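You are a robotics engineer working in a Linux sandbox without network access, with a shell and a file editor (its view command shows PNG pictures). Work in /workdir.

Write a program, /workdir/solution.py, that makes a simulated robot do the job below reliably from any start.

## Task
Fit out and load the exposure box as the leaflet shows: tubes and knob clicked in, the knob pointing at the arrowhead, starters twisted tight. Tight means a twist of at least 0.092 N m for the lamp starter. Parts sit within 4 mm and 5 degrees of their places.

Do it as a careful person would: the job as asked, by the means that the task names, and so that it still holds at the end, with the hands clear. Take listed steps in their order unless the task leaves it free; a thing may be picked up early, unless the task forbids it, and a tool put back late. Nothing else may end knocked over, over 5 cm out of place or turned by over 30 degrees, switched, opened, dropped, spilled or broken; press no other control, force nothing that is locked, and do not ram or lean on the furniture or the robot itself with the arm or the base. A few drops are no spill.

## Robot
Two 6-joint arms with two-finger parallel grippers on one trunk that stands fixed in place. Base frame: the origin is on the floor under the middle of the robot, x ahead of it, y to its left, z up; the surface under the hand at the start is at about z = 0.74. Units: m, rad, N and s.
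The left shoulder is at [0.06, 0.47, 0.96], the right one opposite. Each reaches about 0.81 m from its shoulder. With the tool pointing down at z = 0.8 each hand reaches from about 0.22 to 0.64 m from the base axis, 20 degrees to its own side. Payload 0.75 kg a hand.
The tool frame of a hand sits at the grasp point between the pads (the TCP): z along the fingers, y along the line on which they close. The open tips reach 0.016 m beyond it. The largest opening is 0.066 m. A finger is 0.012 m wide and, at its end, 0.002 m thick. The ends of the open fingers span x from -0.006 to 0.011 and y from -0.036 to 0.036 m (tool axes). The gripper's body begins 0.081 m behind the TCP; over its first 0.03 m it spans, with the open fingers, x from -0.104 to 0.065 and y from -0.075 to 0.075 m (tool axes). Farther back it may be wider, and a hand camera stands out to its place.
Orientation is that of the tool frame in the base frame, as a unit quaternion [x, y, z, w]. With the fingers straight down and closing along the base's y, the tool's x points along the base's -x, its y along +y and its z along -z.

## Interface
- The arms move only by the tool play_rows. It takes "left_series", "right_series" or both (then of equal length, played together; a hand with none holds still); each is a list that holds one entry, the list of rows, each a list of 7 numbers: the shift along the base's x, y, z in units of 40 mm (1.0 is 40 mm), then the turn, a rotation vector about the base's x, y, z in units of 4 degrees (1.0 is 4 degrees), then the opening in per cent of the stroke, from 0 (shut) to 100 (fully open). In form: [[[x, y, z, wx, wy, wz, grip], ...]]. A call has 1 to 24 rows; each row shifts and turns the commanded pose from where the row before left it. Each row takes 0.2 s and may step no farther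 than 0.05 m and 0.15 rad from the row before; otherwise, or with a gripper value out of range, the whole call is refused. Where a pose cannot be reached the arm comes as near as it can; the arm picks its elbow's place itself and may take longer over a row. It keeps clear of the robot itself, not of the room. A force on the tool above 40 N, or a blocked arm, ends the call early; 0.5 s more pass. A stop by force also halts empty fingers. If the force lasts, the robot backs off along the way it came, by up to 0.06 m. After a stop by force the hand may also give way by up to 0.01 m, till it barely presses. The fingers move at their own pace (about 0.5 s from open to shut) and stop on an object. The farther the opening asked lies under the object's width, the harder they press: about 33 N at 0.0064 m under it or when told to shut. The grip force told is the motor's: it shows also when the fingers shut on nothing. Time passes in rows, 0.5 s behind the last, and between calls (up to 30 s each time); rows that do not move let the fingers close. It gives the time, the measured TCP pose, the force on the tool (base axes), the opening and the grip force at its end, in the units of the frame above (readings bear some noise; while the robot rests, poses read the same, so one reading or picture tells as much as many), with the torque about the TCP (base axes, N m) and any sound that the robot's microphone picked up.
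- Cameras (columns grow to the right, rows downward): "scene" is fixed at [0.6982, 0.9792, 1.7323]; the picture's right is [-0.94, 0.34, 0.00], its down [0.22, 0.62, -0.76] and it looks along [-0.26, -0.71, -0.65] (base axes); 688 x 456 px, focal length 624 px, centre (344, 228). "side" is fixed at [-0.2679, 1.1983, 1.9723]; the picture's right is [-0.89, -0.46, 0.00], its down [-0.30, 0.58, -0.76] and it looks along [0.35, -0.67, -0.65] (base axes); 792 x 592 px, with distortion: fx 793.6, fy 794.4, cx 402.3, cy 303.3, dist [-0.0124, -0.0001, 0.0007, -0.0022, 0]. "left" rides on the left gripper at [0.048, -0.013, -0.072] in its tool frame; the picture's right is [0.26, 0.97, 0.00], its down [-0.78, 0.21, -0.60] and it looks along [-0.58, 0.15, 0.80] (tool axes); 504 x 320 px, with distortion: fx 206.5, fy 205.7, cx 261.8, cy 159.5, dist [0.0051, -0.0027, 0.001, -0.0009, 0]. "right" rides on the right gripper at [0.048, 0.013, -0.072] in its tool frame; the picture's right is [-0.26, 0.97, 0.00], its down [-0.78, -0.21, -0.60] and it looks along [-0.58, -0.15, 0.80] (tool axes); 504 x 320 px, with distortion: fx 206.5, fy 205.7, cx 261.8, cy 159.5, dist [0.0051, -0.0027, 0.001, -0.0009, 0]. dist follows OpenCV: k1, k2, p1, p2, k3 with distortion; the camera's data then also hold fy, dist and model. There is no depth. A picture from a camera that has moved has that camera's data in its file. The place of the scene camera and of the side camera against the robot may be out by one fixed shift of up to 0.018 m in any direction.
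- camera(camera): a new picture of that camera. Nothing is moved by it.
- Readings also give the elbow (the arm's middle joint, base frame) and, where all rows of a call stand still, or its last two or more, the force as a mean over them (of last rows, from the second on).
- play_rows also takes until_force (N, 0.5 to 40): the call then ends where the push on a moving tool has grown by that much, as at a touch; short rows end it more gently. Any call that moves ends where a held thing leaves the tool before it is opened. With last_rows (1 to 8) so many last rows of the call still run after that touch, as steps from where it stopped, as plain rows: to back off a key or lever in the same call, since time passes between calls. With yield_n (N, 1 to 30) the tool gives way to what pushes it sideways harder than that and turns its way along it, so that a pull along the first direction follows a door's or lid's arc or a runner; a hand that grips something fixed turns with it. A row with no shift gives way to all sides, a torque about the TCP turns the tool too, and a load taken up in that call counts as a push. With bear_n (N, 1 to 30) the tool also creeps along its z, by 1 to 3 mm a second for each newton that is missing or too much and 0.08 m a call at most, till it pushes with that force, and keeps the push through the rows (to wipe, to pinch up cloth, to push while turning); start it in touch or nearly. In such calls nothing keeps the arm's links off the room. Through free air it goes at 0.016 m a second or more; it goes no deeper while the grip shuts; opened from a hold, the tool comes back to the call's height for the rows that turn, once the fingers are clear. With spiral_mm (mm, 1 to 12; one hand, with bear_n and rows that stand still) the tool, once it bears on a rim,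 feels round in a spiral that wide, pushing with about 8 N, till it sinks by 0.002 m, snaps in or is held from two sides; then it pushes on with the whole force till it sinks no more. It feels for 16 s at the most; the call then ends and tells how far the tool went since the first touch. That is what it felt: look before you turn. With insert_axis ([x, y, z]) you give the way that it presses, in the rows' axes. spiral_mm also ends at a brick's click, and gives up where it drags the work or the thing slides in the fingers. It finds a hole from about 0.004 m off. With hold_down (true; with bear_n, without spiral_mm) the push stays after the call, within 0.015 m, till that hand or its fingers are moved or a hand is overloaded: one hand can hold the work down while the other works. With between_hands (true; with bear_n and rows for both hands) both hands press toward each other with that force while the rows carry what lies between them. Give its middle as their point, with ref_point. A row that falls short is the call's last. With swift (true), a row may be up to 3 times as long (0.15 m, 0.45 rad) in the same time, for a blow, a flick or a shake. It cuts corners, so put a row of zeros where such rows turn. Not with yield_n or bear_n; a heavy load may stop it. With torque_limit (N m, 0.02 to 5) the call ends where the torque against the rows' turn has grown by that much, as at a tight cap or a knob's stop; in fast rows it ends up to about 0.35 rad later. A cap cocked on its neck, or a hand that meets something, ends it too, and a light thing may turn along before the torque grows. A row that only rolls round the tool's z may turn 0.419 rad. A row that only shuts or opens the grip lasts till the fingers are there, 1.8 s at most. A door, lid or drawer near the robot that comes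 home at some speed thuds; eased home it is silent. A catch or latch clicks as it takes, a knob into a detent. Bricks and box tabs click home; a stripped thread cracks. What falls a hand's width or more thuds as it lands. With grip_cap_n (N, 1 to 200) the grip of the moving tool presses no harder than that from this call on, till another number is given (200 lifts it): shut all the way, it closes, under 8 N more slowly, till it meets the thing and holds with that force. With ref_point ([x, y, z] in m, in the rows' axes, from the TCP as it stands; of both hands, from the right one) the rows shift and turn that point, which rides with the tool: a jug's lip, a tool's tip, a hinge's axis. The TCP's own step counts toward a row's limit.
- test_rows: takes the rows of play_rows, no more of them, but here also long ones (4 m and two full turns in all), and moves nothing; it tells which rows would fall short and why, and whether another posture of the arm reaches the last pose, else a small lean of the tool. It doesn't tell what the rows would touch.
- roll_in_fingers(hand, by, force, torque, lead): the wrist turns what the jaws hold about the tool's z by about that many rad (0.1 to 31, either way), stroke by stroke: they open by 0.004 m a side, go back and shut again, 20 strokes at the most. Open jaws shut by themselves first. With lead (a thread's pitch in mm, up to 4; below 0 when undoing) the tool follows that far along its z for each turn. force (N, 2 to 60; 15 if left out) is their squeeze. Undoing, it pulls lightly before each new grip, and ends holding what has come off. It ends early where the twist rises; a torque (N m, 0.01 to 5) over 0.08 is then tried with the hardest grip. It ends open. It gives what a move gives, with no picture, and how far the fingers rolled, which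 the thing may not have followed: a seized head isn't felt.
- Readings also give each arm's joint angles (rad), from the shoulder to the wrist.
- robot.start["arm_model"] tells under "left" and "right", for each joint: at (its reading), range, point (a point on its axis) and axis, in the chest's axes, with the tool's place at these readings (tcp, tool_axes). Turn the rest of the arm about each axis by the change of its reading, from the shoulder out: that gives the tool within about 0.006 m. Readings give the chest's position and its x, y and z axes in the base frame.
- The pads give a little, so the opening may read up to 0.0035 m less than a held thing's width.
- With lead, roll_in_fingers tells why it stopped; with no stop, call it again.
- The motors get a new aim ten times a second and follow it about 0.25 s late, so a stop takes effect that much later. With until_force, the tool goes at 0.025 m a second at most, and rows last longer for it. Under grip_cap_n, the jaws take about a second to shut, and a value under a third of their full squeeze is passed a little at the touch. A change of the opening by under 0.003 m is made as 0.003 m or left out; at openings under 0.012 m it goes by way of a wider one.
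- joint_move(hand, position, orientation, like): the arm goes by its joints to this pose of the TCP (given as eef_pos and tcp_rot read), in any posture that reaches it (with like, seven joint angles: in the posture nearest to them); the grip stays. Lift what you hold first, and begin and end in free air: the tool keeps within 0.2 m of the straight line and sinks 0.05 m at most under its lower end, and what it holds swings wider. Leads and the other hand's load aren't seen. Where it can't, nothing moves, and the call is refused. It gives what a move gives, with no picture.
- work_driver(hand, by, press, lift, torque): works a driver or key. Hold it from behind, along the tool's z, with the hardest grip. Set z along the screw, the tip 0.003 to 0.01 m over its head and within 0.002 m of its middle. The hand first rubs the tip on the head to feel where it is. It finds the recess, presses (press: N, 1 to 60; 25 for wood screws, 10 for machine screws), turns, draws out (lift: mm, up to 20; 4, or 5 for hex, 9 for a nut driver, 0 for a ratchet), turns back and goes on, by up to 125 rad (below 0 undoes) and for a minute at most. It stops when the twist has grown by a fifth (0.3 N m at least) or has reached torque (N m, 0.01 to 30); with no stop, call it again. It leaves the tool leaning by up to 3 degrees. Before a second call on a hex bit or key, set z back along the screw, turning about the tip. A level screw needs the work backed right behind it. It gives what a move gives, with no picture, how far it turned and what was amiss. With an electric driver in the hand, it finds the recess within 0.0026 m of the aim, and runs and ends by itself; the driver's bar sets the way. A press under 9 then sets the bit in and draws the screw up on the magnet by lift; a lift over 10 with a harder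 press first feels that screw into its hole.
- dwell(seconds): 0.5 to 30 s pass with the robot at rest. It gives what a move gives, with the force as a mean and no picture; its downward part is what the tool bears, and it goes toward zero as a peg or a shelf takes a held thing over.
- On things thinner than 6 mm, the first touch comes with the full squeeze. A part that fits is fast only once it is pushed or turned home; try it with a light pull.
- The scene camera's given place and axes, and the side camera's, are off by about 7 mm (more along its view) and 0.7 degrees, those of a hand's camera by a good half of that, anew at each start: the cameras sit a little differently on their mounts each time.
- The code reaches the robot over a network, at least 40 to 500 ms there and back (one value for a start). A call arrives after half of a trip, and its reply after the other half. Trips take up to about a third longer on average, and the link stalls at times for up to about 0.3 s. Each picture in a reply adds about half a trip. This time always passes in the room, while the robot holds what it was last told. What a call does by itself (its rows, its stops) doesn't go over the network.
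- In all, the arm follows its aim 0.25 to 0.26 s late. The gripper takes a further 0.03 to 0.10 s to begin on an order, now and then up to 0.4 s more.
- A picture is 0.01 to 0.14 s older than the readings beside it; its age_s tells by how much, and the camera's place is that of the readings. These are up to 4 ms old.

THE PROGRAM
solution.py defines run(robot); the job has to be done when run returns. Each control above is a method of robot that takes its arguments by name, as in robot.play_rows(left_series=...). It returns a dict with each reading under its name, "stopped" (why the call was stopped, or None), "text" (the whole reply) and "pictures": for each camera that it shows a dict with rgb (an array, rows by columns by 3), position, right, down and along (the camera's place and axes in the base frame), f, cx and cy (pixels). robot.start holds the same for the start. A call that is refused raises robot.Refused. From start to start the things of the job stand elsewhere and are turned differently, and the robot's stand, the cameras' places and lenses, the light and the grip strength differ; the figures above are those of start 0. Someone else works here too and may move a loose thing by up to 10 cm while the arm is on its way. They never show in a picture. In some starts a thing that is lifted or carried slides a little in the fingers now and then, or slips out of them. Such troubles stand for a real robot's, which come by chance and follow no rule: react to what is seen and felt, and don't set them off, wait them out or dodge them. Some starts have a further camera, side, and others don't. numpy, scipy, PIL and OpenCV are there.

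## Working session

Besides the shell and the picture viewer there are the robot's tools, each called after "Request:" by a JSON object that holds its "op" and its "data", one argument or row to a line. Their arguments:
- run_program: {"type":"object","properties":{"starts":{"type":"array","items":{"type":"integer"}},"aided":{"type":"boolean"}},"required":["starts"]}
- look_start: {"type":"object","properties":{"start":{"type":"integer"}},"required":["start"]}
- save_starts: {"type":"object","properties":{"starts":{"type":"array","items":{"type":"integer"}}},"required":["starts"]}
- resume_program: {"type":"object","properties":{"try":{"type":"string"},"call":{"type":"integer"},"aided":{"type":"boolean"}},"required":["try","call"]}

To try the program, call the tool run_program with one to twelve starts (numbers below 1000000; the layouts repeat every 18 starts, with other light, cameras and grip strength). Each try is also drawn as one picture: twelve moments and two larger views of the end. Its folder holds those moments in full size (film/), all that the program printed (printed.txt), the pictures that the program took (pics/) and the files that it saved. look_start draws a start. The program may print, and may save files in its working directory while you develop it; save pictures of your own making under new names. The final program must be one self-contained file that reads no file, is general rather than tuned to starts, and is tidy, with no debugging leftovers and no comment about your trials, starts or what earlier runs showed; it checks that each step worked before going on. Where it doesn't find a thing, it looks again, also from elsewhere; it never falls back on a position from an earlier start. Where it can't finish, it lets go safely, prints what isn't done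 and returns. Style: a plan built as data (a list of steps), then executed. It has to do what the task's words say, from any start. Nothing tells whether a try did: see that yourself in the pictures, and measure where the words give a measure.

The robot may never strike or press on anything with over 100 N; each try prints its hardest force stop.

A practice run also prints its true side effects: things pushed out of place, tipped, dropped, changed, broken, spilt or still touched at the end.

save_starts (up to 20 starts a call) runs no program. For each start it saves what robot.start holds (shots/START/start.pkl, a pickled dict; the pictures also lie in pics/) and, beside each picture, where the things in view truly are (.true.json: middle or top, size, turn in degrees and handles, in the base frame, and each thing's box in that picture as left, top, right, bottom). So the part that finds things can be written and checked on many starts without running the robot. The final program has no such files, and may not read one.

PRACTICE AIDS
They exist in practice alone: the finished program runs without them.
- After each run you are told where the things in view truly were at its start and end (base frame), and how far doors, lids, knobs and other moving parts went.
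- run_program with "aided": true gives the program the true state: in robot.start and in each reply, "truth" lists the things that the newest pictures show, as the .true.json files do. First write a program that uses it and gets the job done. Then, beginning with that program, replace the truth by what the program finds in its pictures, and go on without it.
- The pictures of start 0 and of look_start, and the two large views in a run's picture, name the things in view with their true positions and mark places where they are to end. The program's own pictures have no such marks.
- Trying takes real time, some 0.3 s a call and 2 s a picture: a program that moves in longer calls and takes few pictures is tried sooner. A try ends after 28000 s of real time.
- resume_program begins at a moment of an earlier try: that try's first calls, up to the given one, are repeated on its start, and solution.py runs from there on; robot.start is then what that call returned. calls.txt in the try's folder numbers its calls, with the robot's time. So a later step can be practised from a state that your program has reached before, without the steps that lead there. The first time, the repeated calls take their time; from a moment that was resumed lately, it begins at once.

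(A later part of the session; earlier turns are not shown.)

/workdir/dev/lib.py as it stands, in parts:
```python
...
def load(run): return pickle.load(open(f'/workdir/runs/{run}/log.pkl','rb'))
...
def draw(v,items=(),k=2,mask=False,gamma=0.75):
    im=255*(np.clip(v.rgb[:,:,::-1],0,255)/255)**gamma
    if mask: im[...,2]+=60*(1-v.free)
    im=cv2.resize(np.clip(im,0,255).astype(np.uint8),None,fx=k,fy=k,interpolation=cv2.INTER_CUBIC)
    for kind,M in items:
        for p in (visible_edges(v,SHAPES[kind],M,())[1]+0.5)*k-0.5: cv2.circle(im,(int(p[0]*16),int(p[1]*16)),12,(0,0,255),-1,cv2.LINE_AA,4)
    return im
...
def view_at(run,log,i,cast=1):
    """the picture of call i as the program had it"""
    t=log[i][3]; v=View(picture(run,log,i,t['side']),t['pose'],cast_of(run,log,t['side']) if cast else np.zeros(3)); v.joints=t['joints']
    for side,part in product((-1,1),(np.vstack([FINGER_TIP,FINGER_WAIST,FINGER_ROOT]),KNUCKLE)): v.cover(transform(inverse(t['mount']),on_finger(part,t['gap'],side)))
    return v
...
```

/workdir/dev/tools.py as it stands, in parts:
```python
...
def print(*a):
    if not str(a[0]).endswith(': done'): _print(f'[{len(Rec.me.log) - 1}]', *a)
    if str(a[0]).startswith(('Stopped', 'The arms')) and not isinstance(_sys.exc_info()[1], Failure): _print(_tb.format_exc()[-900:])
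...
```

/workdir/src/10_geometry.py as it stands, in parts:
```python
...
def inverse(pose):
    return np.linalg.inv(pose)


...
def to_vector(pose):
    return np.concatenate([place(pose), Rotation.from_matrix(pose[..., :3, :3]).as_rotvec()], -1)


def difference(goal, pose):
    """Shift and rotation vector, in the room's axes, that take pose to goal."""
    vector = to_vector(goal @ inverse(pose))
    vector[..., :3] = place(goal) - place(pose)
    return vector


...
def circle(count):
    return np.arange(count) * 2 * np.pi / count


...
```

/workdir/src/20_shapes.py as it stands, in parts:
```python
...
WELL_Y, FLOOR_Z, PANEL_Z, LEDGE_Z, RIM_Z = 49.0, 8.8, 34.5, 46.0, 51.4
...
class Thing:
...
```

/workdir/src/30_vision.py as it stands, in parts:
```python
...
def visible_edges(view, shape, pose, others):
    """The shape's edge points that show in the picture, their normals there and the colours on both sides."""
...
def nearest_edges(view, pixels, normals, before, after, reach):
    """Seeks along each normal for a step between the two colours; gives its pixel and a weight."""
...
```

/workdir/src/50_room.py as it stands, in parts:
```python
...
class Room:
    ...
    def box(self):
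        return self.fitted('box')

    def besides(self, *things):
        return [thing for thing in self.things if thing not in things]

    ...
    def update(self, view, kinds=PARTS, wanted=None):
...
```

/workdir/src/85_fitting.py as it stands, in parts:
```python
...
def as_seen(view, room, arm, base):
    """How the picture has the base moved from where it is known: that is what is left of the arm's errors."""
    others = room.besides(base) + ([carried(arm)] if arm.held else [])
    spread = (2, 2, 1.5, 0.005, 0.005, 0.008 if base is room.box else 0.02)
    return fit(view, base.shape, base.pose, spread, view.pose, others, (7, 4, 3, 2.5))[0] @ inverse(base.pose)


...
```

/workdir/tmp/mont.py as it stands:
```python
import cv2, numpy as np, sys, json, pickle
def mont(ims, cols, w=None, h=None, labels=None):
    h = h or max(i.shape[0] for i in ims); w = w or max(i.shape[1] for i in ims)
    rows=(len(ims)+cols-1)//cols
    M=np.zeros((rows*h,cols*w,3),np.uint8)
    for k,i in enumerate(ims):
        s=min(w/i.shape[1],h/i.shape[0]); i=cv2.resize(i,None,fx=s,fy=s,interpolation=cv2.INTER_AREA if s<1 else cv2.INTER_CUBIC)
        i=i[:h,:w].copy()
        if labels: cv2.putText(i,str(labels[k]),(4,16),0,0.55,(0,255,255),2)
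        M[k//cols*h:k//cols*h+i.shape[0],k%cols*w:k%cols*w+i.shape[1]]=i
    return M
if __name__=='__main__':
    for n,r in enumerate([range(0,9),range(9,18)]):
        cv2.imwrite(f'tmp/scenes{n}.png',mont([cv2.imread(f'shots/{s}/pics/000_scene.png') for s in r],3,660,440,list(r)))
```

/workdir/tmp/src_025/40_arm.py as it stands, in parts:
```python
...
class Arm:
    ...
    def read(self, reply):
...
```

Request:
{"op": "run_program", "data": {
  "starts": [93,98,101,103,105,107],
  "aided": true
}}

```text
start 93: the program ran to its end; ended at 854 s after 440 calls; force stops 0; side effects: none; picture: runs/026_start93/film.png
truly, at the start (base frame, m): framed glass middle [0.649, 0.422, 0.749], turned 77.0 degrees; pink coated screen middle [0.427, 0.395, 0.754], turned -81.0 degrees; pressure pad middle [0.306, -0.217, 0.765], turned -123.0 degrees; red ring weight middle [0.282, -0.342, 0.75], turned -9.0 degrees; red ring weight middle [0.633, -0.327, 0.75], turned 166.0 degrees; lamp tube middle [0.483, -0.281, 0.753], turned -92.0 degrees; lamp starter middle [0.563, -0.134, 0.75], turned -155.0 degrees; lamp tube middle [0.519, -0.282, 0.753], turned -92.0 degrees; lamp starter middle [0.499, -0.153, 0.758], turned -102.0 degrees; lamp tube middle [0.556, -0.284, 0.753], turned -92.0 degrees; lamp starter middle [0.408, -0.242, 0.75], turned 18.0 degrees; timer knob middle [0.437, -0.383, 0.748], turned -17.0 degrees; exposure box middle [0.435, 0.051, 0.767], turned -90.0 degrees; tube rest middle [0.52, -0.282, 0.746], turned -92.0 degrees; exposure leaflet middle [0.728, -0.015, 0.873], turned -85.0 degrees
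truly, at the end (base frame, m): framed glass middle [0.435, 0.101, 0.795], turned -90.0 degrees; pink coated screen middle [0.437, 0.102, 0.805], turned -90.0 degrees; pressure pad middle [0.437, 0.1, 0.818], turned -90.0 degrees; red ring weight middle [0.437, 0.058, 0.824], turned -126.0 degrees; red ring weight middle [0.437, 0.142, 0.824], turned -97.0 degrees; lamp tube middle [0.483, -0.281, 0.753], turned -92.0 degrees; lamp starter middle [0.563, -0.134, 0.75], turned -155.0 degrees; lamp tube middle [0.519, -0.282, 0.753], turned -92.0 degrees; lamp starter middle [0.499, -0.153, 0.758], turned -102.0 degrees; lamp tube middle [0.555, -0.284, 0.753], turned -92.0 degrees; lamp starter middle [0.408, -0.242, 0.75], turned 18.0 degrees; timer knob middle [0.437, -0.383, 0.748], turned -17.0 degrees; tube rest middle [0.52, -0.282, 0.746], turned -92.0 degrees
[170] DROP weight [ 338. -171.  138.]
[172] weight 1, attempt 1: the weight slipped from the fingers
[185] DROP weight [431.  59. 146.]
[187] weight 1, attempt 2: the weight slipped from the fingers
[237] DROP weight [329.  71. 141.]
[239] weight 2, attempt 1: the weight slipped from the fingers
[252] DROP weight [359. 119. 140.]
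[254] weight 2, attempt 2: the weight slipped from the fingers
[267] weight 2, attempt 3: the fingers did not shut on the weight
[341] centring, attempt 1: the pad or the screen was 3.6 mm off
[352] true [1. 0.] [0. 0.]
[367] pushed [1. 2.] [3. 4.]
[384] centring, attempt 1: the pad or the screen was 5.4 mm off
[395] true [1. 2.] [1. 1.]
[409] pushed [0. 3.] [2. 5.]
[426] centring, attempt 1: the pad or the screen was 5.2 mm off
[437] true [2. 2.] [2. 0.]
time 853.6 cpu 61 calls 441

start 98: the program ran to its end; ended at 681 s after 370 calls; force stops 0; side effects: none; picture: runs/026_start98/film.png
truly, at the start (base frame, m): framed glass middle [0.551, 0.42, 0.749], turned -126.0 degrees; pink coated screen middle [0.281, 0.45, 0.754], turned -89.0 degrees; pressure pad middle [0.269, -0.324, 0.765], turned -134.0 degrees; red ring weight middle [0.294, -0.5, 0.75], turned -45.0 degrees; red ring weight middle [0.314, -0.155, 0.75], turned 124.0 degrees; lamp tube middle [0.449, -0.254, 0.753], turned -89.0 degrees; lamp starter middle [0.496, -0.138, 0.75], turned 94.0 degrees; lamp tube middle [0.569, -0.221, 0.748], turned 94.0 degrees; lamp starter middle [0.406, -0.154, 0.758], turned -97.0 degrees; lamp tube middle [0.547, -0.378, 0.748], turned 5.0 degrees; lamp starter middle [0.382, -0.325, 0.75], turned 51.0 degrees; timer knob middle [0.422, -0.419, 0.748], turned 168.0 degrees; exposure box middle [0.385, 0.051, 0.767], turned -90.0 degrees; tube rest middle [0.486, -0.253, 0.746], turned -89.0 degrees; exposure leaflet middle [0.732, 0.033, 0.873], turned -96.0 degrees
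truly, at the end (base frame, m): framed glass middle [0.385, 0.099, 0.795], turned -90.0 degrees; pink coated screen middle [0.384, 0.099, 0.805], turned 90.0 degrees; pressure pad middle [0.387, 0.098, 0.818], turned 90.0 degrees; red ring weight middle [0.386, 0.141, 0.824], turned 122.0 degrees; red ring weight middle [0.386, 0.057, 0.824], turned 83.0 degrees; lamp tube middle [0.449, -0.254, 0.753], turned -89.0 degrees; lamp starter middle [0.496, -0.138, 0.75], turned 94.0 degrees; lamp tube middle [0.569, -0.221, 0.748], turned 94.0 degrees; lamp starter middle [0.406, -0.154, 0.758], turned -97.0 degrees; lamp tube middle [0.547, -0.378, 0.748], turned 5.0 degrees; lamp starter middle [0.382, -0.325, 0.75], turned 51.0 degrees; timer knob middle [0.422, -0.419, 0.748], turned 168.0 degrees; tube rest middle [0.486, -0.253, 0.746], turned -89.0 degrees
[155] DROP weight [ 296. -156.  125.]
[157] weight 1, attempt 1: the weight slipped from the fingers
[170] DROP weight [ 297. -154.  115.]
[172] weight 1, attempt 2: the weight slipped from the fingers
[230] DROP weight [247. -62. 143.]
[232] weight 2, attempt 1: the weight slipped from the fingers
[246] DROP weight [322.  57. 134.]
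[248] weight 2, attempt 2: the weight slipped from the fingers
[280] true [-1. -1.] [-1.  1.]
[293] pushed [-2. -3.] [-4. -3.]
[309] centring, attempt 1: the pad or the screen was 5.0 mm off
[320] true [-2. -3.] [-2. -2.]
[336] pushed [-2. -3.] [ 0. -6.]
[356] centring, attempt 1: the pad or the screen was 4.9 mm off
[367] true [-1. -1.] [ 2. -2.]
time 681.1 cpu 58 calls 371

start 101: the program ran to its end; ended at 716 s after 402 calls; force stops 0; side effects: none; picture: runs/026_start101/film.png
truly, at the start (base frame, m): framed glass middle [0.66, 0.432, 0.749], turned 13.0 degrees; pink coated screen middle [0.417, 0.382, 0.754], turned -75.0 degrees; pressure pad middle [0.352, -0.217, 0.765], turned -2.0 degrees; red ring weight middle [0.326, -0.421, 0.75], turned 73.0 degrees; red ring weight middle [0.461, -0.309, 0.75], turned -157.0 degrees; lamp tube middle [0.55, -0.211, 0.753], turned -100.0 degrees; lamp starter middle [0.424, -0.123, 0.75], turned 28.0 degrees; lamp tube middle [0.585, -0.217, 0.753], turned -100.0 degrees; lamp starter middle [0.545, -0.106, 0.75], turned -171.0 degrees; lamp tube middle [0.621, -0.223, 0.753], turned -100.0 degrees; lamp starter middle [0.449, -0.195, 0.758], turned -88.0 degrees; timer knob middle [0.344, -0.319, 0.748], turned 178.0 degrees; tube rest middle [0.586, -0.217, 0.746], turned -100.0 degrees; exposure box middle [0.485, 0.101, 0.767], turned -90.0 degrees
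truly, at the end (base frame, m): framed glass middle [0.486, 0.149, 0.795], turned -90.0 degrees; pink coated screen middle [0.485, 0.15, 0.805], turned -90.0 degrees; pressure pad middle [0.486, 0.148, 0.818], turned -90.0 degrees; red ring weight middle [0.486, 0.107, 0.824], turned 75.0 degrees; red ring weight middle [0.486, 0.191, 0.824], turned 168.0 degrees; lamp tube middle [0.55, -0.211, 0.753], turned -100.0 degrees; lamp starter middle [0.424, -0.123, 0.75], turned 28.0 degrees; lamp tube middle [0.585, -0.217, 0.753], turned -100.0 degrees; lamp starter middle [0.545, -0.106, 0.75], turned -171.0 degrees; lamp tube middle [0.621, -0.223, 0.753], turned -100.0 degrees; lamp starter middle [0.449, -0.195, 0.758], turned -88.0 degrees; timer knob middle [0.344, -0.319, 0.748], turned 178.0 degrees
[202] DROP weight [291. -25.  63.]
[204] weight 1, attempt 1: the weight slipped from the fingers
[217] DROP weight [360.  65. 140.]
[219] weight 1, attempt 2: the weight slipped from the fingers
[270] DROP weight [377.  45. 146.]
[272] weight 2, attempt 1: the weight slipped from the fingers
[285] DROP weight [419.  79. 137.]
[287] weight 2, attempt 2: the weight slipped from the fingers
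[319] true [ 0. -1.] [-1.  0.]
[331] pushed [ 1. -2.] [ 3. -2.]
[348] centring, attempt 1: the pad or the screen was 3.9 mm off
[359] true [ 1. -1.] [0. 0.]
[371] pushed [ 2. -2.] [ 4. -4.]
[388] centring, attempt 1: the pad or the screen was 6.1 mm off
[399] true [0. 0.] [ 1. -2.]
time 715.7 cpu 62 calls 403

start 103: the program ran to its end; ended at 659 s after 360 calls; force stops 0; side effects: none; picture: runs/026_start103/film.png
truly, at the start (base frame, m): framed glass middle [0.651, 0.489, 0.749], turned 70.0 degrees; pink coated screen middle [0.426, 0.483, 0.754], turned -103.0 degrees; pressure pad middle [0.287, -0.179, 0.765], turned 83.0 degrees; red ring weight middle [0.274, -0.045, 0.75], turned 55.0 degrees; red ring weight middle [0.27, -0.313, 0.75], turned -101.0 degrees; lamp tube middle [0.498, -0.2, 0.753], turned -90.0 degrees; lamp starter middle [0.428, -0.106, 0.75], turned 155.0 degrees; lamp tube middle [0.534, -0.2, 0.753], turned -90.0 degrees; lamp starter middle [0.418, -0.188, 0.75], turned -179.0 degrees; lamp tube middle [0.631, -0.243, 0.748], turned 75.0 degrees; lamp starter middle [0.398, -0.251, 0.75], turned 135.0 degrees; timer knob middle [0.339, -0.316, 0.748], turned 22.0 degrees; exposure box middle [0.435, 0.101, 0.767], turned -90.0 degrees; tube rest middle [0.535, -0.2, 0.746], turned -90.0 degrees
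truly, at the end (base frame, m): framed glass middle [0.434, 0.15, 0.795], turned -90.0 degrees; pink coated screen middle [0.434, 0.148, 0.805], turned 90.0 degrees; pressure pad middle [0.435, 0.148, 0.818], turned 90.0 degrees; red ring weight middle [0.434, 0.107, 0.824], turned -128.0 degrees; red ring weight middle [0.434, 0.19, 0.824], turned -136.0 degrees; lamp tube middle [0.498, -0.2, 0.753], turned -90.0 degrees; lamp starter middle [0.428, -0.106, 0.75], turned 155.0 degrees; lamp tube middle [0.534, -0.2, 0.753], turned -90.0 degrees; lamp starter middle [0.418, -0.188, 0.75], turned -179.0 degrees; lamp tube middle [0.631, -0.243, 0.748], turned 75.0 degrees; lamp starter middle [0.398, -0.251, 0.75], turned 135.0 degrees; timer knob middle [0.339, -0.316, 0.748], turned 22.0 degrees
[160] DROP weight [298. -17. 137.]
[162] weight 1, attempt 1: the weight slipped from the fingers
[175] DROP weight [424.  90. 139.]
[177] weight 1, attempt 2: the weight slipped from the fingers
[226] DROP weight [304.  61. 142.]
[228] weight 2, attempt 1: the weight slipped from the fingers
[242] DROP weight [303.  65.  63.]
[244] weight 2, attempt 2: the weight slipped from the fingers
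[274] true [-1.  2.] [1. 1.]
[287] pushed [-2.  1.] [-3. -2.]
[302] centring, attempt 1: the pad or the screen was 3.6 mm off
[313] true [-2.  0.] [ 0. -2.]
[327] pushed [-3. -3.] [-4. -5.]
[346] centring, attempt 1: the pad or the screen was 6.6 mm off
[357] true [-1. -2.] [ 0. -2.]
time 658.9 cpu 64 calls 361

start 105: the program ran to its end; ended at 969 s after 450 calls; force stops 0; side effects: none; picture: runs/026_start105/film.png
truly, at the start (base frame, m): framed glass middle [0.583, 0.472, 0.749], turned -60.0 degrees; pink coated screen middle [0.338, 0.438, 0.754], turned -13.0 degrees; pressure pad middle [0.295, -0.162, 0.765], turned -93.0 degrees; red ring weight middle [0.289, -0.318, 0.75], turned -15.0 degrees; red ring weight middle [0.651, -0.235, 0.75], turned 81.0 degrees; lamp tube middle [0.478, -0.233, 0.753], turned -58.0 degrees; lamp starter middle [0.395, -0.098, 0.75], turned -149.0 degrees; lamp tube middle [0.509, -0.214, 0.753], turned -58.0 degrees; lamp starter middle [0.373, -0.168, 0.75], turned -96.0 degrees; lamp tube middle [0.539, -0.195, 0.753], turned -58.0 degrees; lamp starter middle [0.388, -0.306, 0.75], turned -132.0 degrees; timer knob middle [0.415, -0.377, 0.748], turned -19.0 degrees; tube rest middle [0.509, -0.214, 0.746], turned -58.0 degrees; exposure box middle [0.435, 0.101, 0.767], turned -90.0 degrees
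truly, at the end (base frame, m): framed glass middle [0.436, 0.149, 0.795], turned -90.0 degrees; pink coated screen middle [0.438, 0.147, 0.805], turned -90.0 degrees; pressure pad middle [0.437, 0.149, 0.818], turned -91.0 degrees; red ring weight middle [0.438, 0.19, 0.824], turned 161.0 degrees; red ring weight middle [0.436, 0.107, 0.824], turned -10.0 degrees; lamp tube middle [0.478, -0.233, 0.753], turned -58.0 degrees; lamp starter middle [0.395, -0.098, 0.75], turned -149.0 degrees; lamp tube middle [0.509, -0.214, 0.753], turned -58.0 degrees; lamp starter middle [0.373, -0.168, 0.75], turned -96.0 degrees; lamp tube middle [0.539, -0.195, 0.753], turned -58.0 degrees; lamp starter middle [0.388, -0.306, 0.75], turned -132.0 degrees; timer knob middle [0.415, -0.377, 0.748], turned -19.0 degrees; tube rest middle [0.509, -0.214, 0.746], turned -58.0 degrees
[184] DROP weight [267.  10.  90.]
[186] weight 1, attempt 1: the weight slipped from the fingers
[199] DROP weight [366.  75. 140.]
[201] weight 1, attempt 2: the weight slipped from the fingers
[212] weight 1, attempt 3: the fingers met something at the weight
[290] DROP weight [341. 101. 139.]
[292] weight 2, attempt 1: the weight slipped from the fingers
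[305] DROP weight [276. 101.  90.]
[307] weight 2, attempt 2: the weight slipped from the fingers
[336] true [1. 0.] [1. 0.]
[352] pushed [ 2. -3.] [ 3. -5.]
[368] centring, attempt 1: the pad or the screen was 5.0 mm off
[379] true [ 1. -3.] [ 1. -1.]
[395] pushed [ 2. -3.] [ 5. -2.]
[411] centring, attempt 1: the pad or the screen was 4.0 mm off
[436] centring, attempt 2: the pad or the screen was 3.2 mm off
[447] true [ 3. -3.] [ 2. -1.]
time 968.5 cpu 71 calls 451

start 107: the program ran to its end; ended at 510 s after 248 calls; force stops 0; side effects: none; picture: runs/026_start107/film.png
truly, at the start (base frame, m): framed glass middle [0.521, 0.287, 0.749], turned 84.0 degrees; pink coated screen middle [0.306, 0.414, 0.754], turned -8.0 degrees; pressure pad middle [0.238, -0.312, 0.765], turned -88.0 degrees; red ring weight middle [0.464, -0.545, 0.75], turned -51.0 degrees; red ring weight middle [0.312, -0.505, 0.75], turned 82.0 degrees; lamp tube middle [0.448, -0.35, 0.753], turned -90.0 degrees; lamp starter middle [0.457, -0.233, 0.75], turned 91.0 degrees; lamp tube middle [0.614, -0.364, 0.748], turned -61.0 degrees; lamp starter middle [0.326, -0.298, 0.75], turned 159.0 degrees; lamp tube middle [0.52, -0.35, 0.753], turned -90.0 degrees; lamp starter middle [0.336, -0.364, 0.758], turned -115.0 degrees; timer knob middle [0.298, -0.431, 0.748], turned 159.0 degrees; exposure box middle [0.385, -0.049, 0.767], turned -90.0 degrees; tube rest middle [0.485, -0.35, 0.746], turned -90.0 degrees; exposure leaflet middle [0.687, -0.064, 0.873], turned -96.0 degrees
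truly, at the end (base frame, m): framed glass middle [0.384, 0.0, 0.795], turned -90.0 degrees; pink coated screen middle [0.386, 0.0, 0.805], turned -90.0 degrees; pressure pad middle [0.384, 0.0, 0.818], turned -90.0 degrees; red ring weight middle [0.384, 0.042, 0.824], turned 72.0 degrees; red ring weight middle [0.306, -0.249, 0.76], turned 28.0 degrees; lamp tube middle [0.448, -0.35, 0.753], turned -90.0 degrees; lamp starter middle [0.457, -0.233, 0.75], turned 91.0 degrees; lamp tube middle [0.614, -0.364, 0.748], turned -61.0 degrees; lamp starter middle [0.326, -0.298, 0.75], turned 159.0 degrees; lamp tube middle [0.52, -0.35, 0.753], turned -90.0 degrees; lamp starter middle [0.336, -0.364, 0.758], turned -115.0 degrees; timer knob middle [0.298, -0.431, 0.748], turned 159.0 degrees; tube rest middle [0.485, -0.35, 0.746], turned -90.0 degrees
[165] DROP weight [ 194. -509.  144.]
[167] weight 1, attempt 1: the weight slipped from the fingers
[180] DROP weight [ 296. -232.   99.]
[182] weight 1, attempt 2: the weight slipped from the fingers
[209] weight 2, attempt 1: no grasp takes a weight to its place
[215] weight 2, attempt 2: no grasp takes a weight to its place
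[221] weight 2, attempt 3: no grasp takes a weight to its place
[227] weight 2, attempt 4: no grasp takes a weight to its place
[233] weight 2, attempt 5: no grasp takes a weight to its place
[239] weight 2, attempt 6: no grasp takes a weight to its place
[245] weight 2, attempt 7: no grasp takes a weight to its place
[245] FAILED weight 2 gave up on weight 2
time 510.3 cpu 77 calls 249
```

```bash
cd /workdir && python dev/tr.py 026_start107 176 215 | cut -c1-220; cat > tmp/t108.py <<'E'
exec(open('/workdir/dev/lib.py').read())
np.set_printoptions(precision=1)
for run in sorted(r for p in sys.argv[1:] for r in os.listdir('/workdir/runs') if r.startswith(p)):
    log=load(run); print(run); T={}; E=[]
    for i,(n,kw,r,t) in enumerate(log):
        T.update(dict(map(true_pose,r.get('truth',[]))))
        if t.get('step')=='centring' and 'misfit' in t:
            tr=[np.round(to_vector(inverse(T['box'])@T[k])[:2]-(0,WELL_Y)) for k in('screen','pad')]
            print(i,[x for x in t['notes'] if 'misfit' in x],*tr)
E
python tmp/t108.py 026 | cut -c1-250
```

```text
176 r close_on>glide (208.2,-517.4,41.6) err(-0.2,-0.1,-1.6) F(5,1,6) g59.9
177 r close_on>glide (206.2,-516.9,18.6) err(-2.2,0.3,-0.6) F(-4,1,5) g59.9
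178 r fetch>close_on>grip (207.1,-517.0,18.6) F(-1,-1,7) g40.3
179 r lift_out>glide (206.8,-517.1,43.2) err(-0.3,-0.1,-0.5) F(6,-2,-11) g40.3 held(201.7,-516.4,25.8) true(205.9,-515.8,24.0) 180
180 r lower_into>travel (297.6,-233.9,107.8) err(-1.2,3.0,1.6) DROP [ 296. -232.   99.]
181 r lower_into>travel>grip (297.6,-233.9,107.8)
182 r lower_into>travel>grip (297.6,-233.9,107.8) SETBACK the weight slipped from the fingers
183 r clear_hands>grip (297.6,-233.9,107.8) F(2,1,0) g30.0
184 r clear_hands>glide (298.9,-233.2,149.5) err(1.2,0.7,1.7) F(-1,-1,-8) g30.0
185 r travel>travel (391.5,-74.1,240.8) err(-0.9,0.5,2.5)
186 r take_stock>look box 390.0 -49.5
187 r travel>travel (299.3,-256.3,242.3) err(1.0,0.7,0.6)
188 r take_stock>look leg None leg ('right', 1, 44, 12, ([ 470., -547.,   -0.]), ([389.,  42.,  74.]), True)
189 r travel>travel (471.2,-549.9,67.7) err(1.0,-2.0,-2.7)
190 r fetch>hover
191 r close_on>glide (471.6,-547.6,45.9) err(2.2,-0.7,0.2) F(4,-0,4) g59.9
192 r settle>nudge (469.9,-547.2,45.3) err(0.5,-0.2,-0.3) F(2,-1,-2) g59.9
193 r close_on>glide (468.7,-547.1,21.7) err(-0.6,-0.1,-0.0) F(3,-0,4) g59.9
194 r fetch>close_on>grip (468.9,-547.3,21.5) F(-0,0,7) g42.9
195 r lift_out>glide (468.6,-547.6,46.5) err(-0.3,-0.3,0.0) F(1,0,-10) g42.9 held(467.9,-546.8,26.4) true(469.9,-546.3,25.0) 0
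197 r travel>travel (387.3,45.9,148.7) err(-2.4,3.4,3.6)
198 r lower_into>glide (386.9,42.7,125.4) err(-2.8,0.1,-3.8) F(-9,-12,-2) g42.5 held(386.3,41.6,105.2) true(386.9,41.5,106.0) 0
199 r lower_into>look_in_hand seen(0.3,-0.3,-0.2) inhand(-0.3,-0.2,0.3)(-0.0,0.3,0.0) est-true(-0.3,0.3,-1.0) tilt0.0
200 r settle>glide (389.0,42.5,129.1) err(-0.6,0.5,1.0) F(12,19,-4) g42.5 held(388.7,41.9,108.8) true(387.9,41.5,109.0) 0
201 r sinks_in>glide (389.9,43.4,120.7) err(0.4,1.4,2.5) F(2,4,2) g42.5 held(389.7,42.8,100.3) true(389.9,42.5,100.0) 1
202 r sinks_in>glide (389.1,42.1,113.9) err(-0.8,-1.3,-6.8) push9 F(-2,-1,1) g42.5 held(388.7,41.3,93.6) true(388.9,40.5,93.0) 0
203 r sinks_in>glide (389.3,42.2,110.0) err(-0.3,0.2,-1.2) F(12,16,-4) g42.5 held(388.9,41.6,89.6) true(388.9,41.5,90.0) 0
204 r sinks_in>glide (389.8,42.8,94.8) err(0.2,0.7,2.2) F(2,4,3) g42.5 held(389.6,42.3,74.5) true(389.9,41.5,75.0) 1
205 r relax>glide (389.2,42.9,95.3) err(-0.6,0.1,0.5) F(-6,-9,-5) g42.5 held(388.9,42.4,75.0) true(388.9,41.5,75.0) 1
206 r lay_in>let_go>grip (389.9,44.0,95.7) F(6,10,-1) g52.5 held(389.7,43.6,75.3) true(388.9,41.5,74.0) 0
207 r let_go>glide (391.3,43.6,147.5) err(1.4,-0.4,1.8) F(-2,-3,-6) g52.5
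208 r travel>travel (397.2,19.6,211.8) err(-0.6,1.0,4.3)
209 r look seen(-0.3,0.5,-0.2) misfit 0.4 0.3 0.4 | -0.0 -0.0 -0.0 leg None SETBACK no grasp takes a weight to its place
210 r clear_hands>grip (396.3,19.6,213.0) F(-2,-3,-6) g62.5
211 r clear_hands>glide (394.8,19.0,252.0) err(-1.5,-0.5,-1.0) F(-15,-19,-7) g62.5
212 r travel>travel (405.1,-69.4,237.3) err(0.4,0.7,-0.9)
213 r take_stock>look box 391.3 -48.9
214 r travel>travel (333.2,-267.1,162.7) err(2.1,0.5,-2.1)
215 r take_stock>look leg None SETBACK no grasp takes a weight to its place
026_start101
319 ['misfit -1.0 0.0 -0.7 | -0.5 0.1 -1.0', 'misfit -0.0 1.1 -0.7 | 0.5 0.0 -1.0', 'misfit 0.4 -1.3 -0.6 | -0.2 -0.2 -0.3', 'misfit 1.1 -0.4 -0.6 | 0.1 0.2 -0.3'] [ 0. -1.] [-1.  0.]
336 ['misfit 3.5 -2.0 -2.0 | -0.6 -0.2 -1.4', 'misfit 3.8 -0.8 -2.5 | 0.2 -0.3 -1.3', 'misfit 2.0 -1.9 -1.3 | -0.4 0.2 -1.0', 'misfit 2.1 -0.4 -1.1 | 0.2 0.3 -0.7'] [ 1. -2.] [ 3. -2.]
359 ['misfit 0.8 -0.1 -0.4 | -0.8 0.3 -0.5', 'misfit 1.2 0.7 0.1 | 0.5 0.0 -0.3', 'misfit 1.5 -1.4 -1.0 | -0.3 -0.1 -0.9', 'misfit 1.8 -0.3 -0.5 | 0.2 0.3 -0.6'] [ 1. -1.] [0. 0.]
376 ['misfit 4.3 -4.3 -0.3 | -0.8 0.3 -0.3', 'misfit 5.4 -3.2 0.3 | 0.4 -0.3 -0.4', 'misfit 2.2 -2.1 -0.8 | -0.7 0.6 -0.7', 'misfit 3.0 -1.3 -0.4 | -0.1 0.4 -0.4'] [ 2. -2.] [ 4. -4.]
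399 ['misfit 0.8 -1.7 0.5 | -0.5 0.3 -0.1', 'misfit 1.4 -0.6 0.7 | 0.7 -0.3 -0.1', 'misfit 0.3 -0.5 -0.8 | -0.1 0.0 -0.2', 'misfit 1.0 0.6 -1.0 | -0.1 0.1 -0.2'] [0. 0.] [ 1. -2.]
026_start103
274 ['misfit 0.9 0.9 -0.8 | -0.8 -0.2 -0.3', 'misfit 1.7 1.2 -0.1 | -0.7 -0.5 -0.1', 'misfit -0.9 2.1 -0.1 | 0.2 0.1 -0.7', 'misfit -0.4 2.4 -0.3 | -0.1 0.4 -0.4'] [-1.  2.] [1. 1.]
292 ['misfit -3.0 -0.7 0.8 | -0.2 0.0 -0.4', 'misfit -4.1 -0.4 0.2 | -0.0 0.0 -0.3', 'misfit -1.9 1.3 0.4 | 0.2 -0.2 -0.3', 'misfit -2.9 1.6 -0.3 | -0.3 -0.2 -0.3'] [-2.  1.] [-3. -2.]
313 ['misfit -0.6 -1.2 -2.2 | -0.2 -0.3 -0.0', 'misfit -2.0 -1.1 -2.1 | 0.1 -0.2 0.0', 'misfit -1.8 0.6 0.2 | 0.2 -0.4 -0.2', 'misfit -3.1 0.7 -0.4 | -0.2 -0.2 -0.2'] [-2.  0.] [ 0. -2.]
332 ['misfit -4.4 -4.3 -1.1 | -0.4 0.1 0.0', 'misfit -5.9 -4.0 -0.5 | 0.3 0.2 0.1', 'misfit -2.7 -2.3 0.2 | 0.4 -0.4 -0.3', 'misfit -4.0 -2.5 0.4 | -0.1 -0.4 -0.3'] [-3. -3.] [-4. -5.]
357 ['misfit -1.3 -2.0 -0.2 | 0.1 -0.1 0.4', 'misfit -1.8 -1.3 0.5 | 0.2 0.1 0.2', 'misfit -2.1 -1.9 -1.0 | -0.2 0.4 0.7', 'misfit -2.7 -1.0 -1.5 | -0.2 0.8 0.3'] [-1. -2.] [ 0. -2.]
026_start105
336 ['misfit 0.8 -0.1 -0.8 | -0.0 0.0 0.3', 'misfit -0.6 -0.2 -0.0 | 0.3 0.3 0.2', 'misfit 0.8 -0.4 -0.7 | -0.4 0.2 0.1', 'misfit -0.3 -0.8 -0.6 | 0.1 0.2 0.2'] [1. 0.] [1. 0.]
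357 ['misfit 2.8 -4.3 -1.4 | -0.4 -0.1 0.4', 'misfit 1.2 -4.8 -1.3 | 0.2 -0.2 0.3', 'misfit 2.4 -3.2 -2.6 | -0.2 0.1 -0.1', 'misfit 0.8 -2.6 -1.7 | -0.1 0.3 -0.3'] [ 2. -3.] [ 3. -5.]
379 ['misfit -0.3 -0.7 -2.5 | -0.1 -0.1 1.0', 'misfit -1.5 -0.2 -2.6 | 0.2 0.2 1.3', 'misfit -0.3 -2.1 -0.8 | -0.3 0.2 0.2', 'misfit -1.6 -1.7 -0.2 | -0.7 0.5 0.3'] [ 1. -3.] [ 1. -1.]
400 ['misfit 3.9 -1.8 -0.0 | -0.5 -0.4 0.8', 'misfit 3.7 -0.6 0.3 | 0.2 -0.1 1.2', 'misfit 1.2 -1.6 0.1 | -0.8 0.4 0.6', 'misfit 1.9 -0.5 -2.1 | -0.3 0.6 1.1'] [ 2. -3.] [ 5. -2.]
422 ['misfit 1.8 -0.9 -2.1 | -0.4 -0.2 0.0', 'misfit 1.5 -0.6 -1.6 | 0.1 -0.2 0.4', 'misfit 2.6 -3.1 -3.0 | -0.2 -0.0 0.7', 'misfit 2.2 -1.0 -1.8 | -0.5 -0.3 0.8'] [ 3. -3.] [ 3. -2.]
447 ['misfit 0.8 -0.5 -0.6 | -0.7 -0.1 -0.7', 'misfit 0.6 0.3 0.0 | 0.4 -0.1 0.0', 'misfit 1.7 -1.9 -0.2 | -0.8 0.4 0.2', 'misfit 2.1 -0.2 -1.6 | -0.5 0.2 0.8'] [ 3. -3.] [ 2. -1.]
026_start107
026_start93
329 ['misfit 3.3 -0.1 -0.2 | 0.2 0.1 0.4', 'misfit 3.8 1.0 0.1 | 0.8 0.2 0.5', 'misfit 1.0 0.1 -0.7 | -0.1 0.5 0.6', 'misfit 1.5 1.1 -0.6 | -0.2 0.6 0.6'] [1. 0.] [3. 0.]
352 ['misfit 0.3 -0.1 -0.9 | -0.5 0.5 0.2', 'misfit -0.5 -0.2 -0.8 | 0.5 0.2 0.0', 'misfit 0.8 0.1 -0.5 | -0.3 0.2 0.6', 'misfit 0.1 -0.1 -0.5 | 0.0 -0.0 0.5'] [1. 0.] [0. 0.]
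372 ['misfit 2.9 3.9 -1.5 | -0.7 0.1 -0.2', 'misfit 3.7 4.8 -1.2 | 0.4 0.0 -0.3', 'misfit 1.3 2.2 -0.1 | -0.1 0.1 0.1', 'misfit 2.3 3.0 -0.3 | -0.3 0.3 -0.0'] [1. 2.] [3. 4.]
395 ['misfit 0.8 1.0 -1.9 | -0.5 0.1 0.1', 'misfit -0.5 1.8 -3.1 | 0.1 -0.1 0.1', 'misfit 1.1 2.6 0.5 | -0.4 0.4 -0.2', 'misfit -0.0 2.6 -1.3 | 0.1 0.3 0.1'] [1. 2.] [1. 1.]
414 ['misfit 2.5 4.8 -3.5 | -0.7 0.2 0.4', 'misfit 1.6 4.8 -4.4 | -0.5 -0.0 0.4', 'misfit 0.7 3.1 -0.5 | -0.3 0.1 0.2', 'misfit -0.2 3.3 -1.1 | -0.1 0.7 0.2'] [0. 3.] [2. 5.]
437 ['misfit 1.8 0.4 0.7 | -0.5 0.2 -0.1', 'misfit 1.3 0.3 1.3 | -0.3 0.2 -0.3', 'misfit 2.2 1.4 -1.8 | -0.1 0.0 0.3', 'misfit 1.2 1.9 -0.2 | -0.6 0.2 0.0'] [2. 2.] [2. 0.]
026_start98
280 ['misfit -1.2 1.1 -0.4 | -0.0 -0.2 0.3', 'misfit -1.5 0.2 -2.1 | 0.2 0.1 0.5', 'misfit -0.8 -0.9 -0.5 | -0.1 -0.2 0.4', 'misfit -1.1 -1.9 -1.7 | -0.3 -0.2 0.6'] [-1. -1.] [-1.  1.]
298 ['misfit -4.2 -3.1 1.0 | -0.4 0.2 0.2', 'misfit -4.1 -2.3 0.2 | -0.8 0.0 0.3', 'misfit -1.8 -2.5 0.7 | 0.3 0.0 0.2', 'misfit -1.7 -2.7 0.0 | 0.4 -0.1 0.3'] [-2. -3.] [-4. -3.]
320 ['misfit -2.1 -2.1 0.4 | -0.4 -0.2 0.3', 'misfit -1.9 -1.5 -0.9 | -0.0 -0.1 0.4', 'misfit -1.6 -2.6 0.1 | 0.2 0.4 0.2', 'misfit -1.3 -2.1 -1.3 | -0.0 0.1 0.2'] [-2. -3.] [-2. -2.]
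341 ['misfit -0.1 -4.8 -1.1 | -0.0 -0.1 0.2', 'misfit -0.6 -5.0 -1.2 | 0.9 -0.2 0.1', 'misfit -1.7 -3.4 0.2 | 0.2 0.1 0.3', 'misfit -2.3 -3.1 -1.3 | -0.5 -0.3 0.2'] [-2. -3.] [ 0. -6.]
367 ['misfit 1.3 -2.3 -0.3 | 0.1 -0.0 -0.2', 'misfit 0.3 -3.2 -0.8 | 0.5 0.2 -0.2', 'misfit -0.6 -0.9 -0.3 | -0.1 0.3 -0.0', 'misfit -1.7 -2.4 -1.4 | -0.5 0.1 -0.0'] [-1. -1.] [ 2. -2.]
```

```bash
cd /workdir && cat > tmp/t109.py <<'E'
exec(open('/workdir/dev/lib.py').read())
np.set_printoptions(precision=1)
run=sys.argv[1]; log=load(run); ims=[]
for i in map(int,sys.argv[2:]):
    t=log[i][3]; v=view_at(run,log,i); room=Room(); room.things=[Thing(*x) for x in t['things']]
    M=as_seen(v,room,type('A',(),dict(held=None)),room.box); print(difference(M@room.box.pose,room.box.pose)*[1,1,1,57,57,57])
    im=draw(v,(),2)
    pts,px,nn,a,b=visible_edges(v,room.box.shape,M@room.box.pose,room.besides(room.box)); g,w=nearest_edges(v,px,nn,a,b,2.5)
    for p,ww,m in zip(px,w,((g-px)*nn).sum(1)): cv2.circle(im,(int((p[0]+.25)*32),int((p[1]+.25)*32)),22,(0,255,0) if ww>.3 and abs(m)<1 else (0,0,255),-1,cv2.LINE_AA,4)
    ims.append(im)
cv2.imwrite('/workdir/tmp/a.png',np.vstack(ims))
E
python tmp/t109.py 026_start105 445 447
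```

```text
Traceback (most recent call last):
  File "/workdir/tmp/t109.py", line 5, in <module>
    t=log[i][3]; v=view_at(run,log,i); room=Room(); room.things=[Thing(*x) for x in t['things']]
                   ~~~~~~~^^^^^^^^^^^
  File "<string>", line 85, in view_at
KeyError: 'side'
```

View /workdir/tmp/a.png

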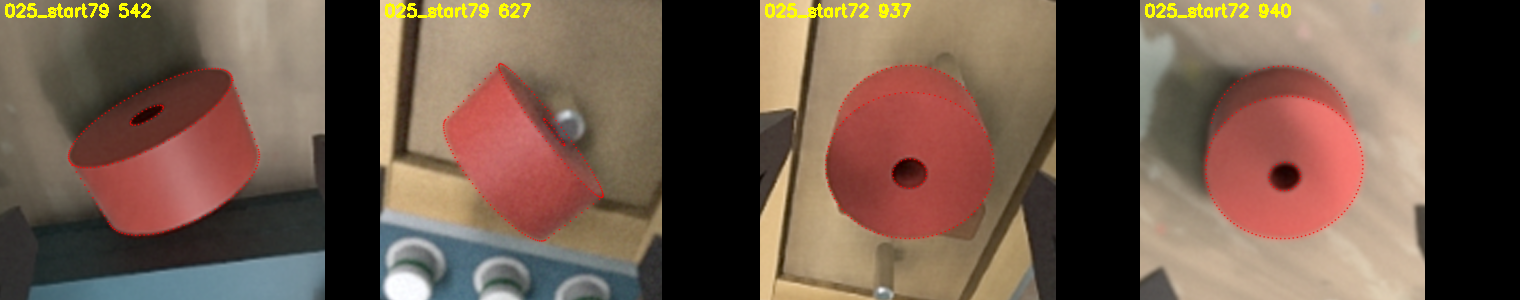

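```bash
cd /workdir && python - <<'E'
exec(open('/workdir/dev/lib.py').read())
log=load('026_start105'); print([i for i,e in enumerate(log) if e[0]=='camera' and i>430])
E
python tmp/t109.py 026_start105 444 447
```

```text
[440, 442, 444, 447]
[-0.3  1.3 -0.   0.1  0.   0. ]
[-0.4 -0.1 -0.  -0.   0.  -0. ]
```

View /workdir/tmp/a.png

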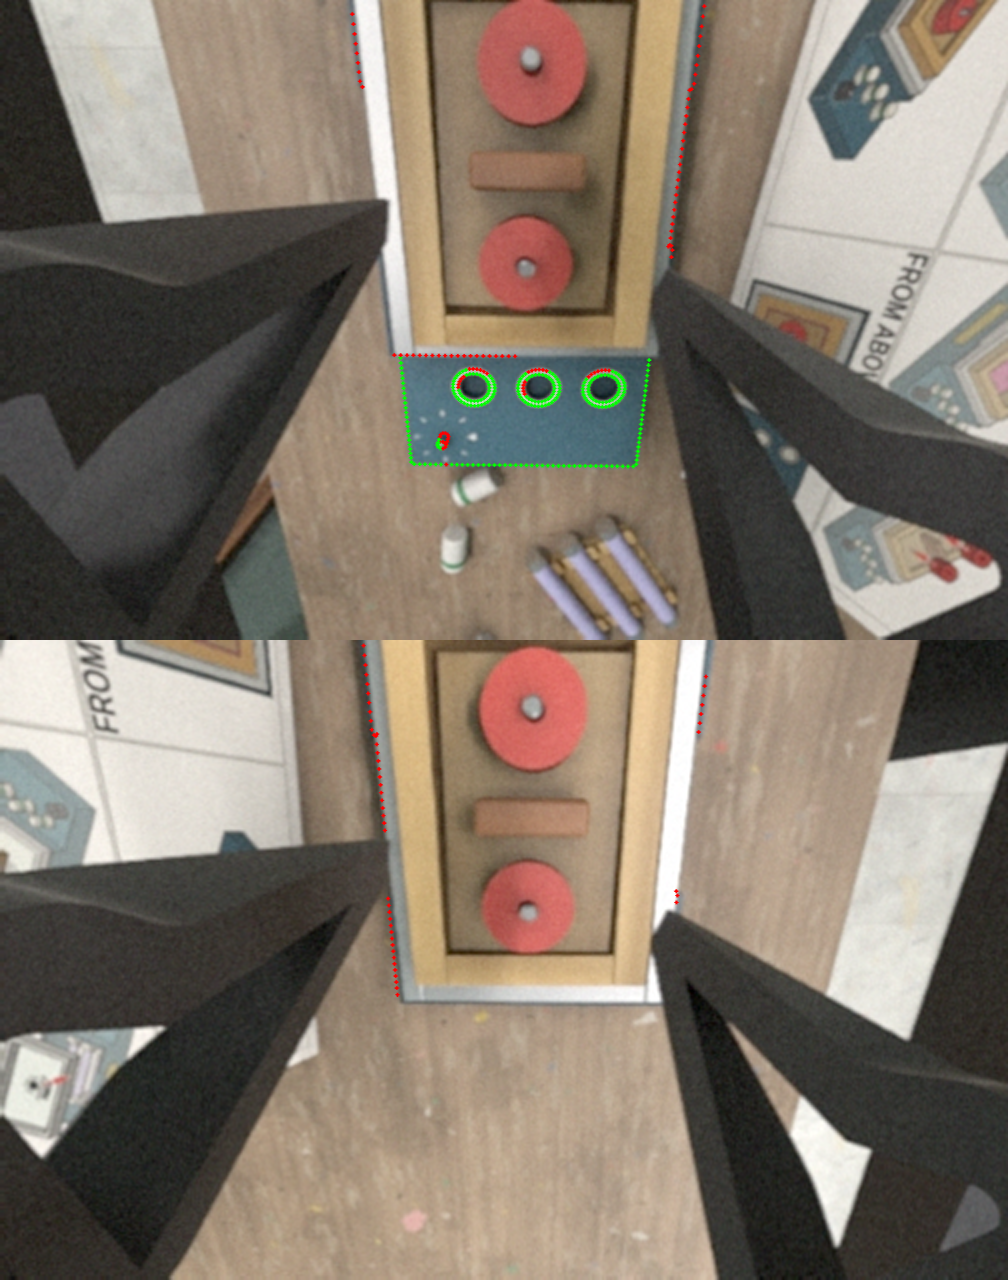

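```bash
cd /workdir && python - <<'E'
exec(open('/workdir/dev/lib.py').read())
for run in ('026_start105','026_start98','026_start93'):
    log=load(run); last={}
    print(run)
    for i,(n,kw,r,t) in enumerate(log):
        for x in r.get('truth',[]):
            if ('box' in x['name'] or 'glass' in x['name']) and i>60:
                c=(tuple(x['centre'][:2]),x['yaw'])
                if last.get(x['name'])!=c and x['centre'][2]<.8: print(' ',i,x['name'][-5:],c,end=''); 
                last[x['name']]=c
                if 'box' in x['name']: lb=i
    print('\n last box seen',lb, [(i,x) for i,e in enumerate(log) for x in e[3].get('notes',[]) if x.startswith('box')])
E
cat runs/026_start105/*.json 2>/dev/null | head -5; ls runs/026_start105
```

```text
026_start105
  61 glass ((0.583, 0.472), -60.0)  61 e box ((0.435, 0.101), -90.0)  80 glass ((0.585, 0.472), -60.0)  88 glass ((0.436, 0.151), -90.0)  89 glass ((0.434, 0.149), -90.0)  90 glass ((0.436, 0.149), -90.0)  91 glass ((0.434, 0.151), -90.0)  92 glass ((0.435, 0.15), -90.0)  93 glass ((0.434, 0.15), -90.0)  388 glass ((0.435, 0.149), -90.0)  406 glass ((0.436, 0.149), -90.0)
 last box seen 449 [(190, 'box 436.0 102.6'), (205, 'box 436.0 102.6'), (216, 'box 436.0 102.6'), (296, 'box 437.5 101.4'), (311, 'box 435.6 102.5'), (372, 'box 437.1 100.9'), (415, 'box 437.1 100.9'), (440, 'box 437.1 100.9')]
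026_start98
  61 glass ((0.551, 0.42), -126.0)  61 e box ((0.385, 0.051), -90.0)  79 glass ((0.551, 0.419), -126.0)  80 glass ((0.553, 0.419), -125.0)  86 glass ((0.385, 0.1), -90.0)  87 glass ((0.386, 0.101), -90.0)  88 glass ((0.385, 0.099), -90.0)  89 glass ((0.386, 0.099), -90.0)  90 glass ((0.384, 0.101), -90.0)  91 glass ((0.386, 0.099), -90.0)  112 glass ((0.386, 0.1), -90.0)  138 glass ((0.385, 0.099), -90.0)
 last box seen 369 [(161, 'box 378.7 47.8'), (176, 'box 378.7 47.8'), (236, 'box 378.7 47.8'), (252, 'box 378.7 47.8'), (313, 'box 378.7 47.8'), (360, 'box 378.7 47.8')]
026_start93
  61 glass ((0.649, 0.422), 77.0)  61 e box ((0.435, 0.051), -90.0)  79 glass ((0.651, 0.422), 77.0)  80 glass ((0.653, 0.423), 77.0)  91 glass ((0.436, 0.099), -90.0)  93 glass ((0.435, 0.099), -90.0)  94 glass ((0.436, 0.099), -90.0)  95 glass ((0.434, 0.101), -90.0)  96 glass ((0.436, 0.099), -90.0)  97 glass ((0.436, 0.1), -90.0)  120 glass ((0.435, 0.1), -90.0)  253 glass ((0.436, 0.1), -90.0)  404 glass ((0.435, 0.1), -90.0)  405 glass ((0.435, 0.101), -90.0)
 last box seen 439 [(176, 'box 432.0 54.5'), (191, 'box 433.5 54.2'), (243, 'box 431.7 54.4'), (258, 'box 431.7 54.4'), (271, 'box 431.7 54.4'), (345, 'box 431.7 54.4'), (388, 'box 431.7 54.4'), (430, 'box 431.7 54.4')]
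calls.txt
ck_125_pad.pkl
ck_162_weight1.pkl
ck_267_weight2.pkl
ck_331_centring.pkl
ck_352_centring.pkl
ck_395_centring.pkl
ck_74_glass.pkl
ck_97_screen.pkl
film
film.png
log.pkl
pics
printed.txt
solution.py
```

```bash
cd /workdir && python - <<'E'
exec(open('/workdir/dev/lib.py').read())
np.set_printoptions(precision=1)
run='026_start107'; log=load(run); ims=[]
for i in (188,215):
    t=log[i][3]; v=view_at(run,log,i); th=[(k,M) for k,M,f in t['things_after'] if k in('weight','starter','knob','tube') and not f]
    print([(k,Thing(k,M).middle,M[:3,2]) for k,M in th if k in('weight','starter')]); ims.append(draw(v,th,2))
print([x for x in log[215][2]['truth'] if 'weight' in x['name']])
cv2.imwrite('/workdir/tmp/a.png',np.vstack(ims))
E
```

```text
[('starter', array([ 333.7, -298.7,    9.7]), array([-0.9,  0.3,  0. ])), ('starter', array([ 341.2, -364.9,   17.5]), array([-0., -0.,  1.])), ('weight', array([ 469.7, -547. ,   10. ]), array([-0.,  0.,  1.])), ('starter', array([ 463.4, -234.1,   10.5]), array([-0.,  1.,  0.])), ('weight', array([ 311.6, -251.5,   22.2]), array([ 0.5, -0.9,  0.2]))]
[('starter', array([ 331.2, -299.4,   10.5]), array([-0.9,  0.4,  0. ])), ('starter', array([ 341.2, -364.9,   17.5]), array([-0., -0.,  1.])), ('starter', array([ 463.4, -234.1,   10.5]), array([-0.,  1.,  0.])), ('weight', array([ 310.7, -250.7,   20.5]), array([ 0.5, -0.9,  0. ]))]
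[{'name': 'red ring weight', 'centre': [0.384, 0.042, 0.824], 'size': [0.044, 0.044, 0.02], 'yaw': 72.0, 'tilt': 0, 'foot_top_z': [0.814, 0.834]}, {'name': 'red ring weight', 'centre': [0.306, -0.249, 0.76], 'size': [0.044, 0.044, 0.02], 'yaw': 28.0, 'tilt': 90, 'foot_top_z': [0.732, 0.789]}]
```

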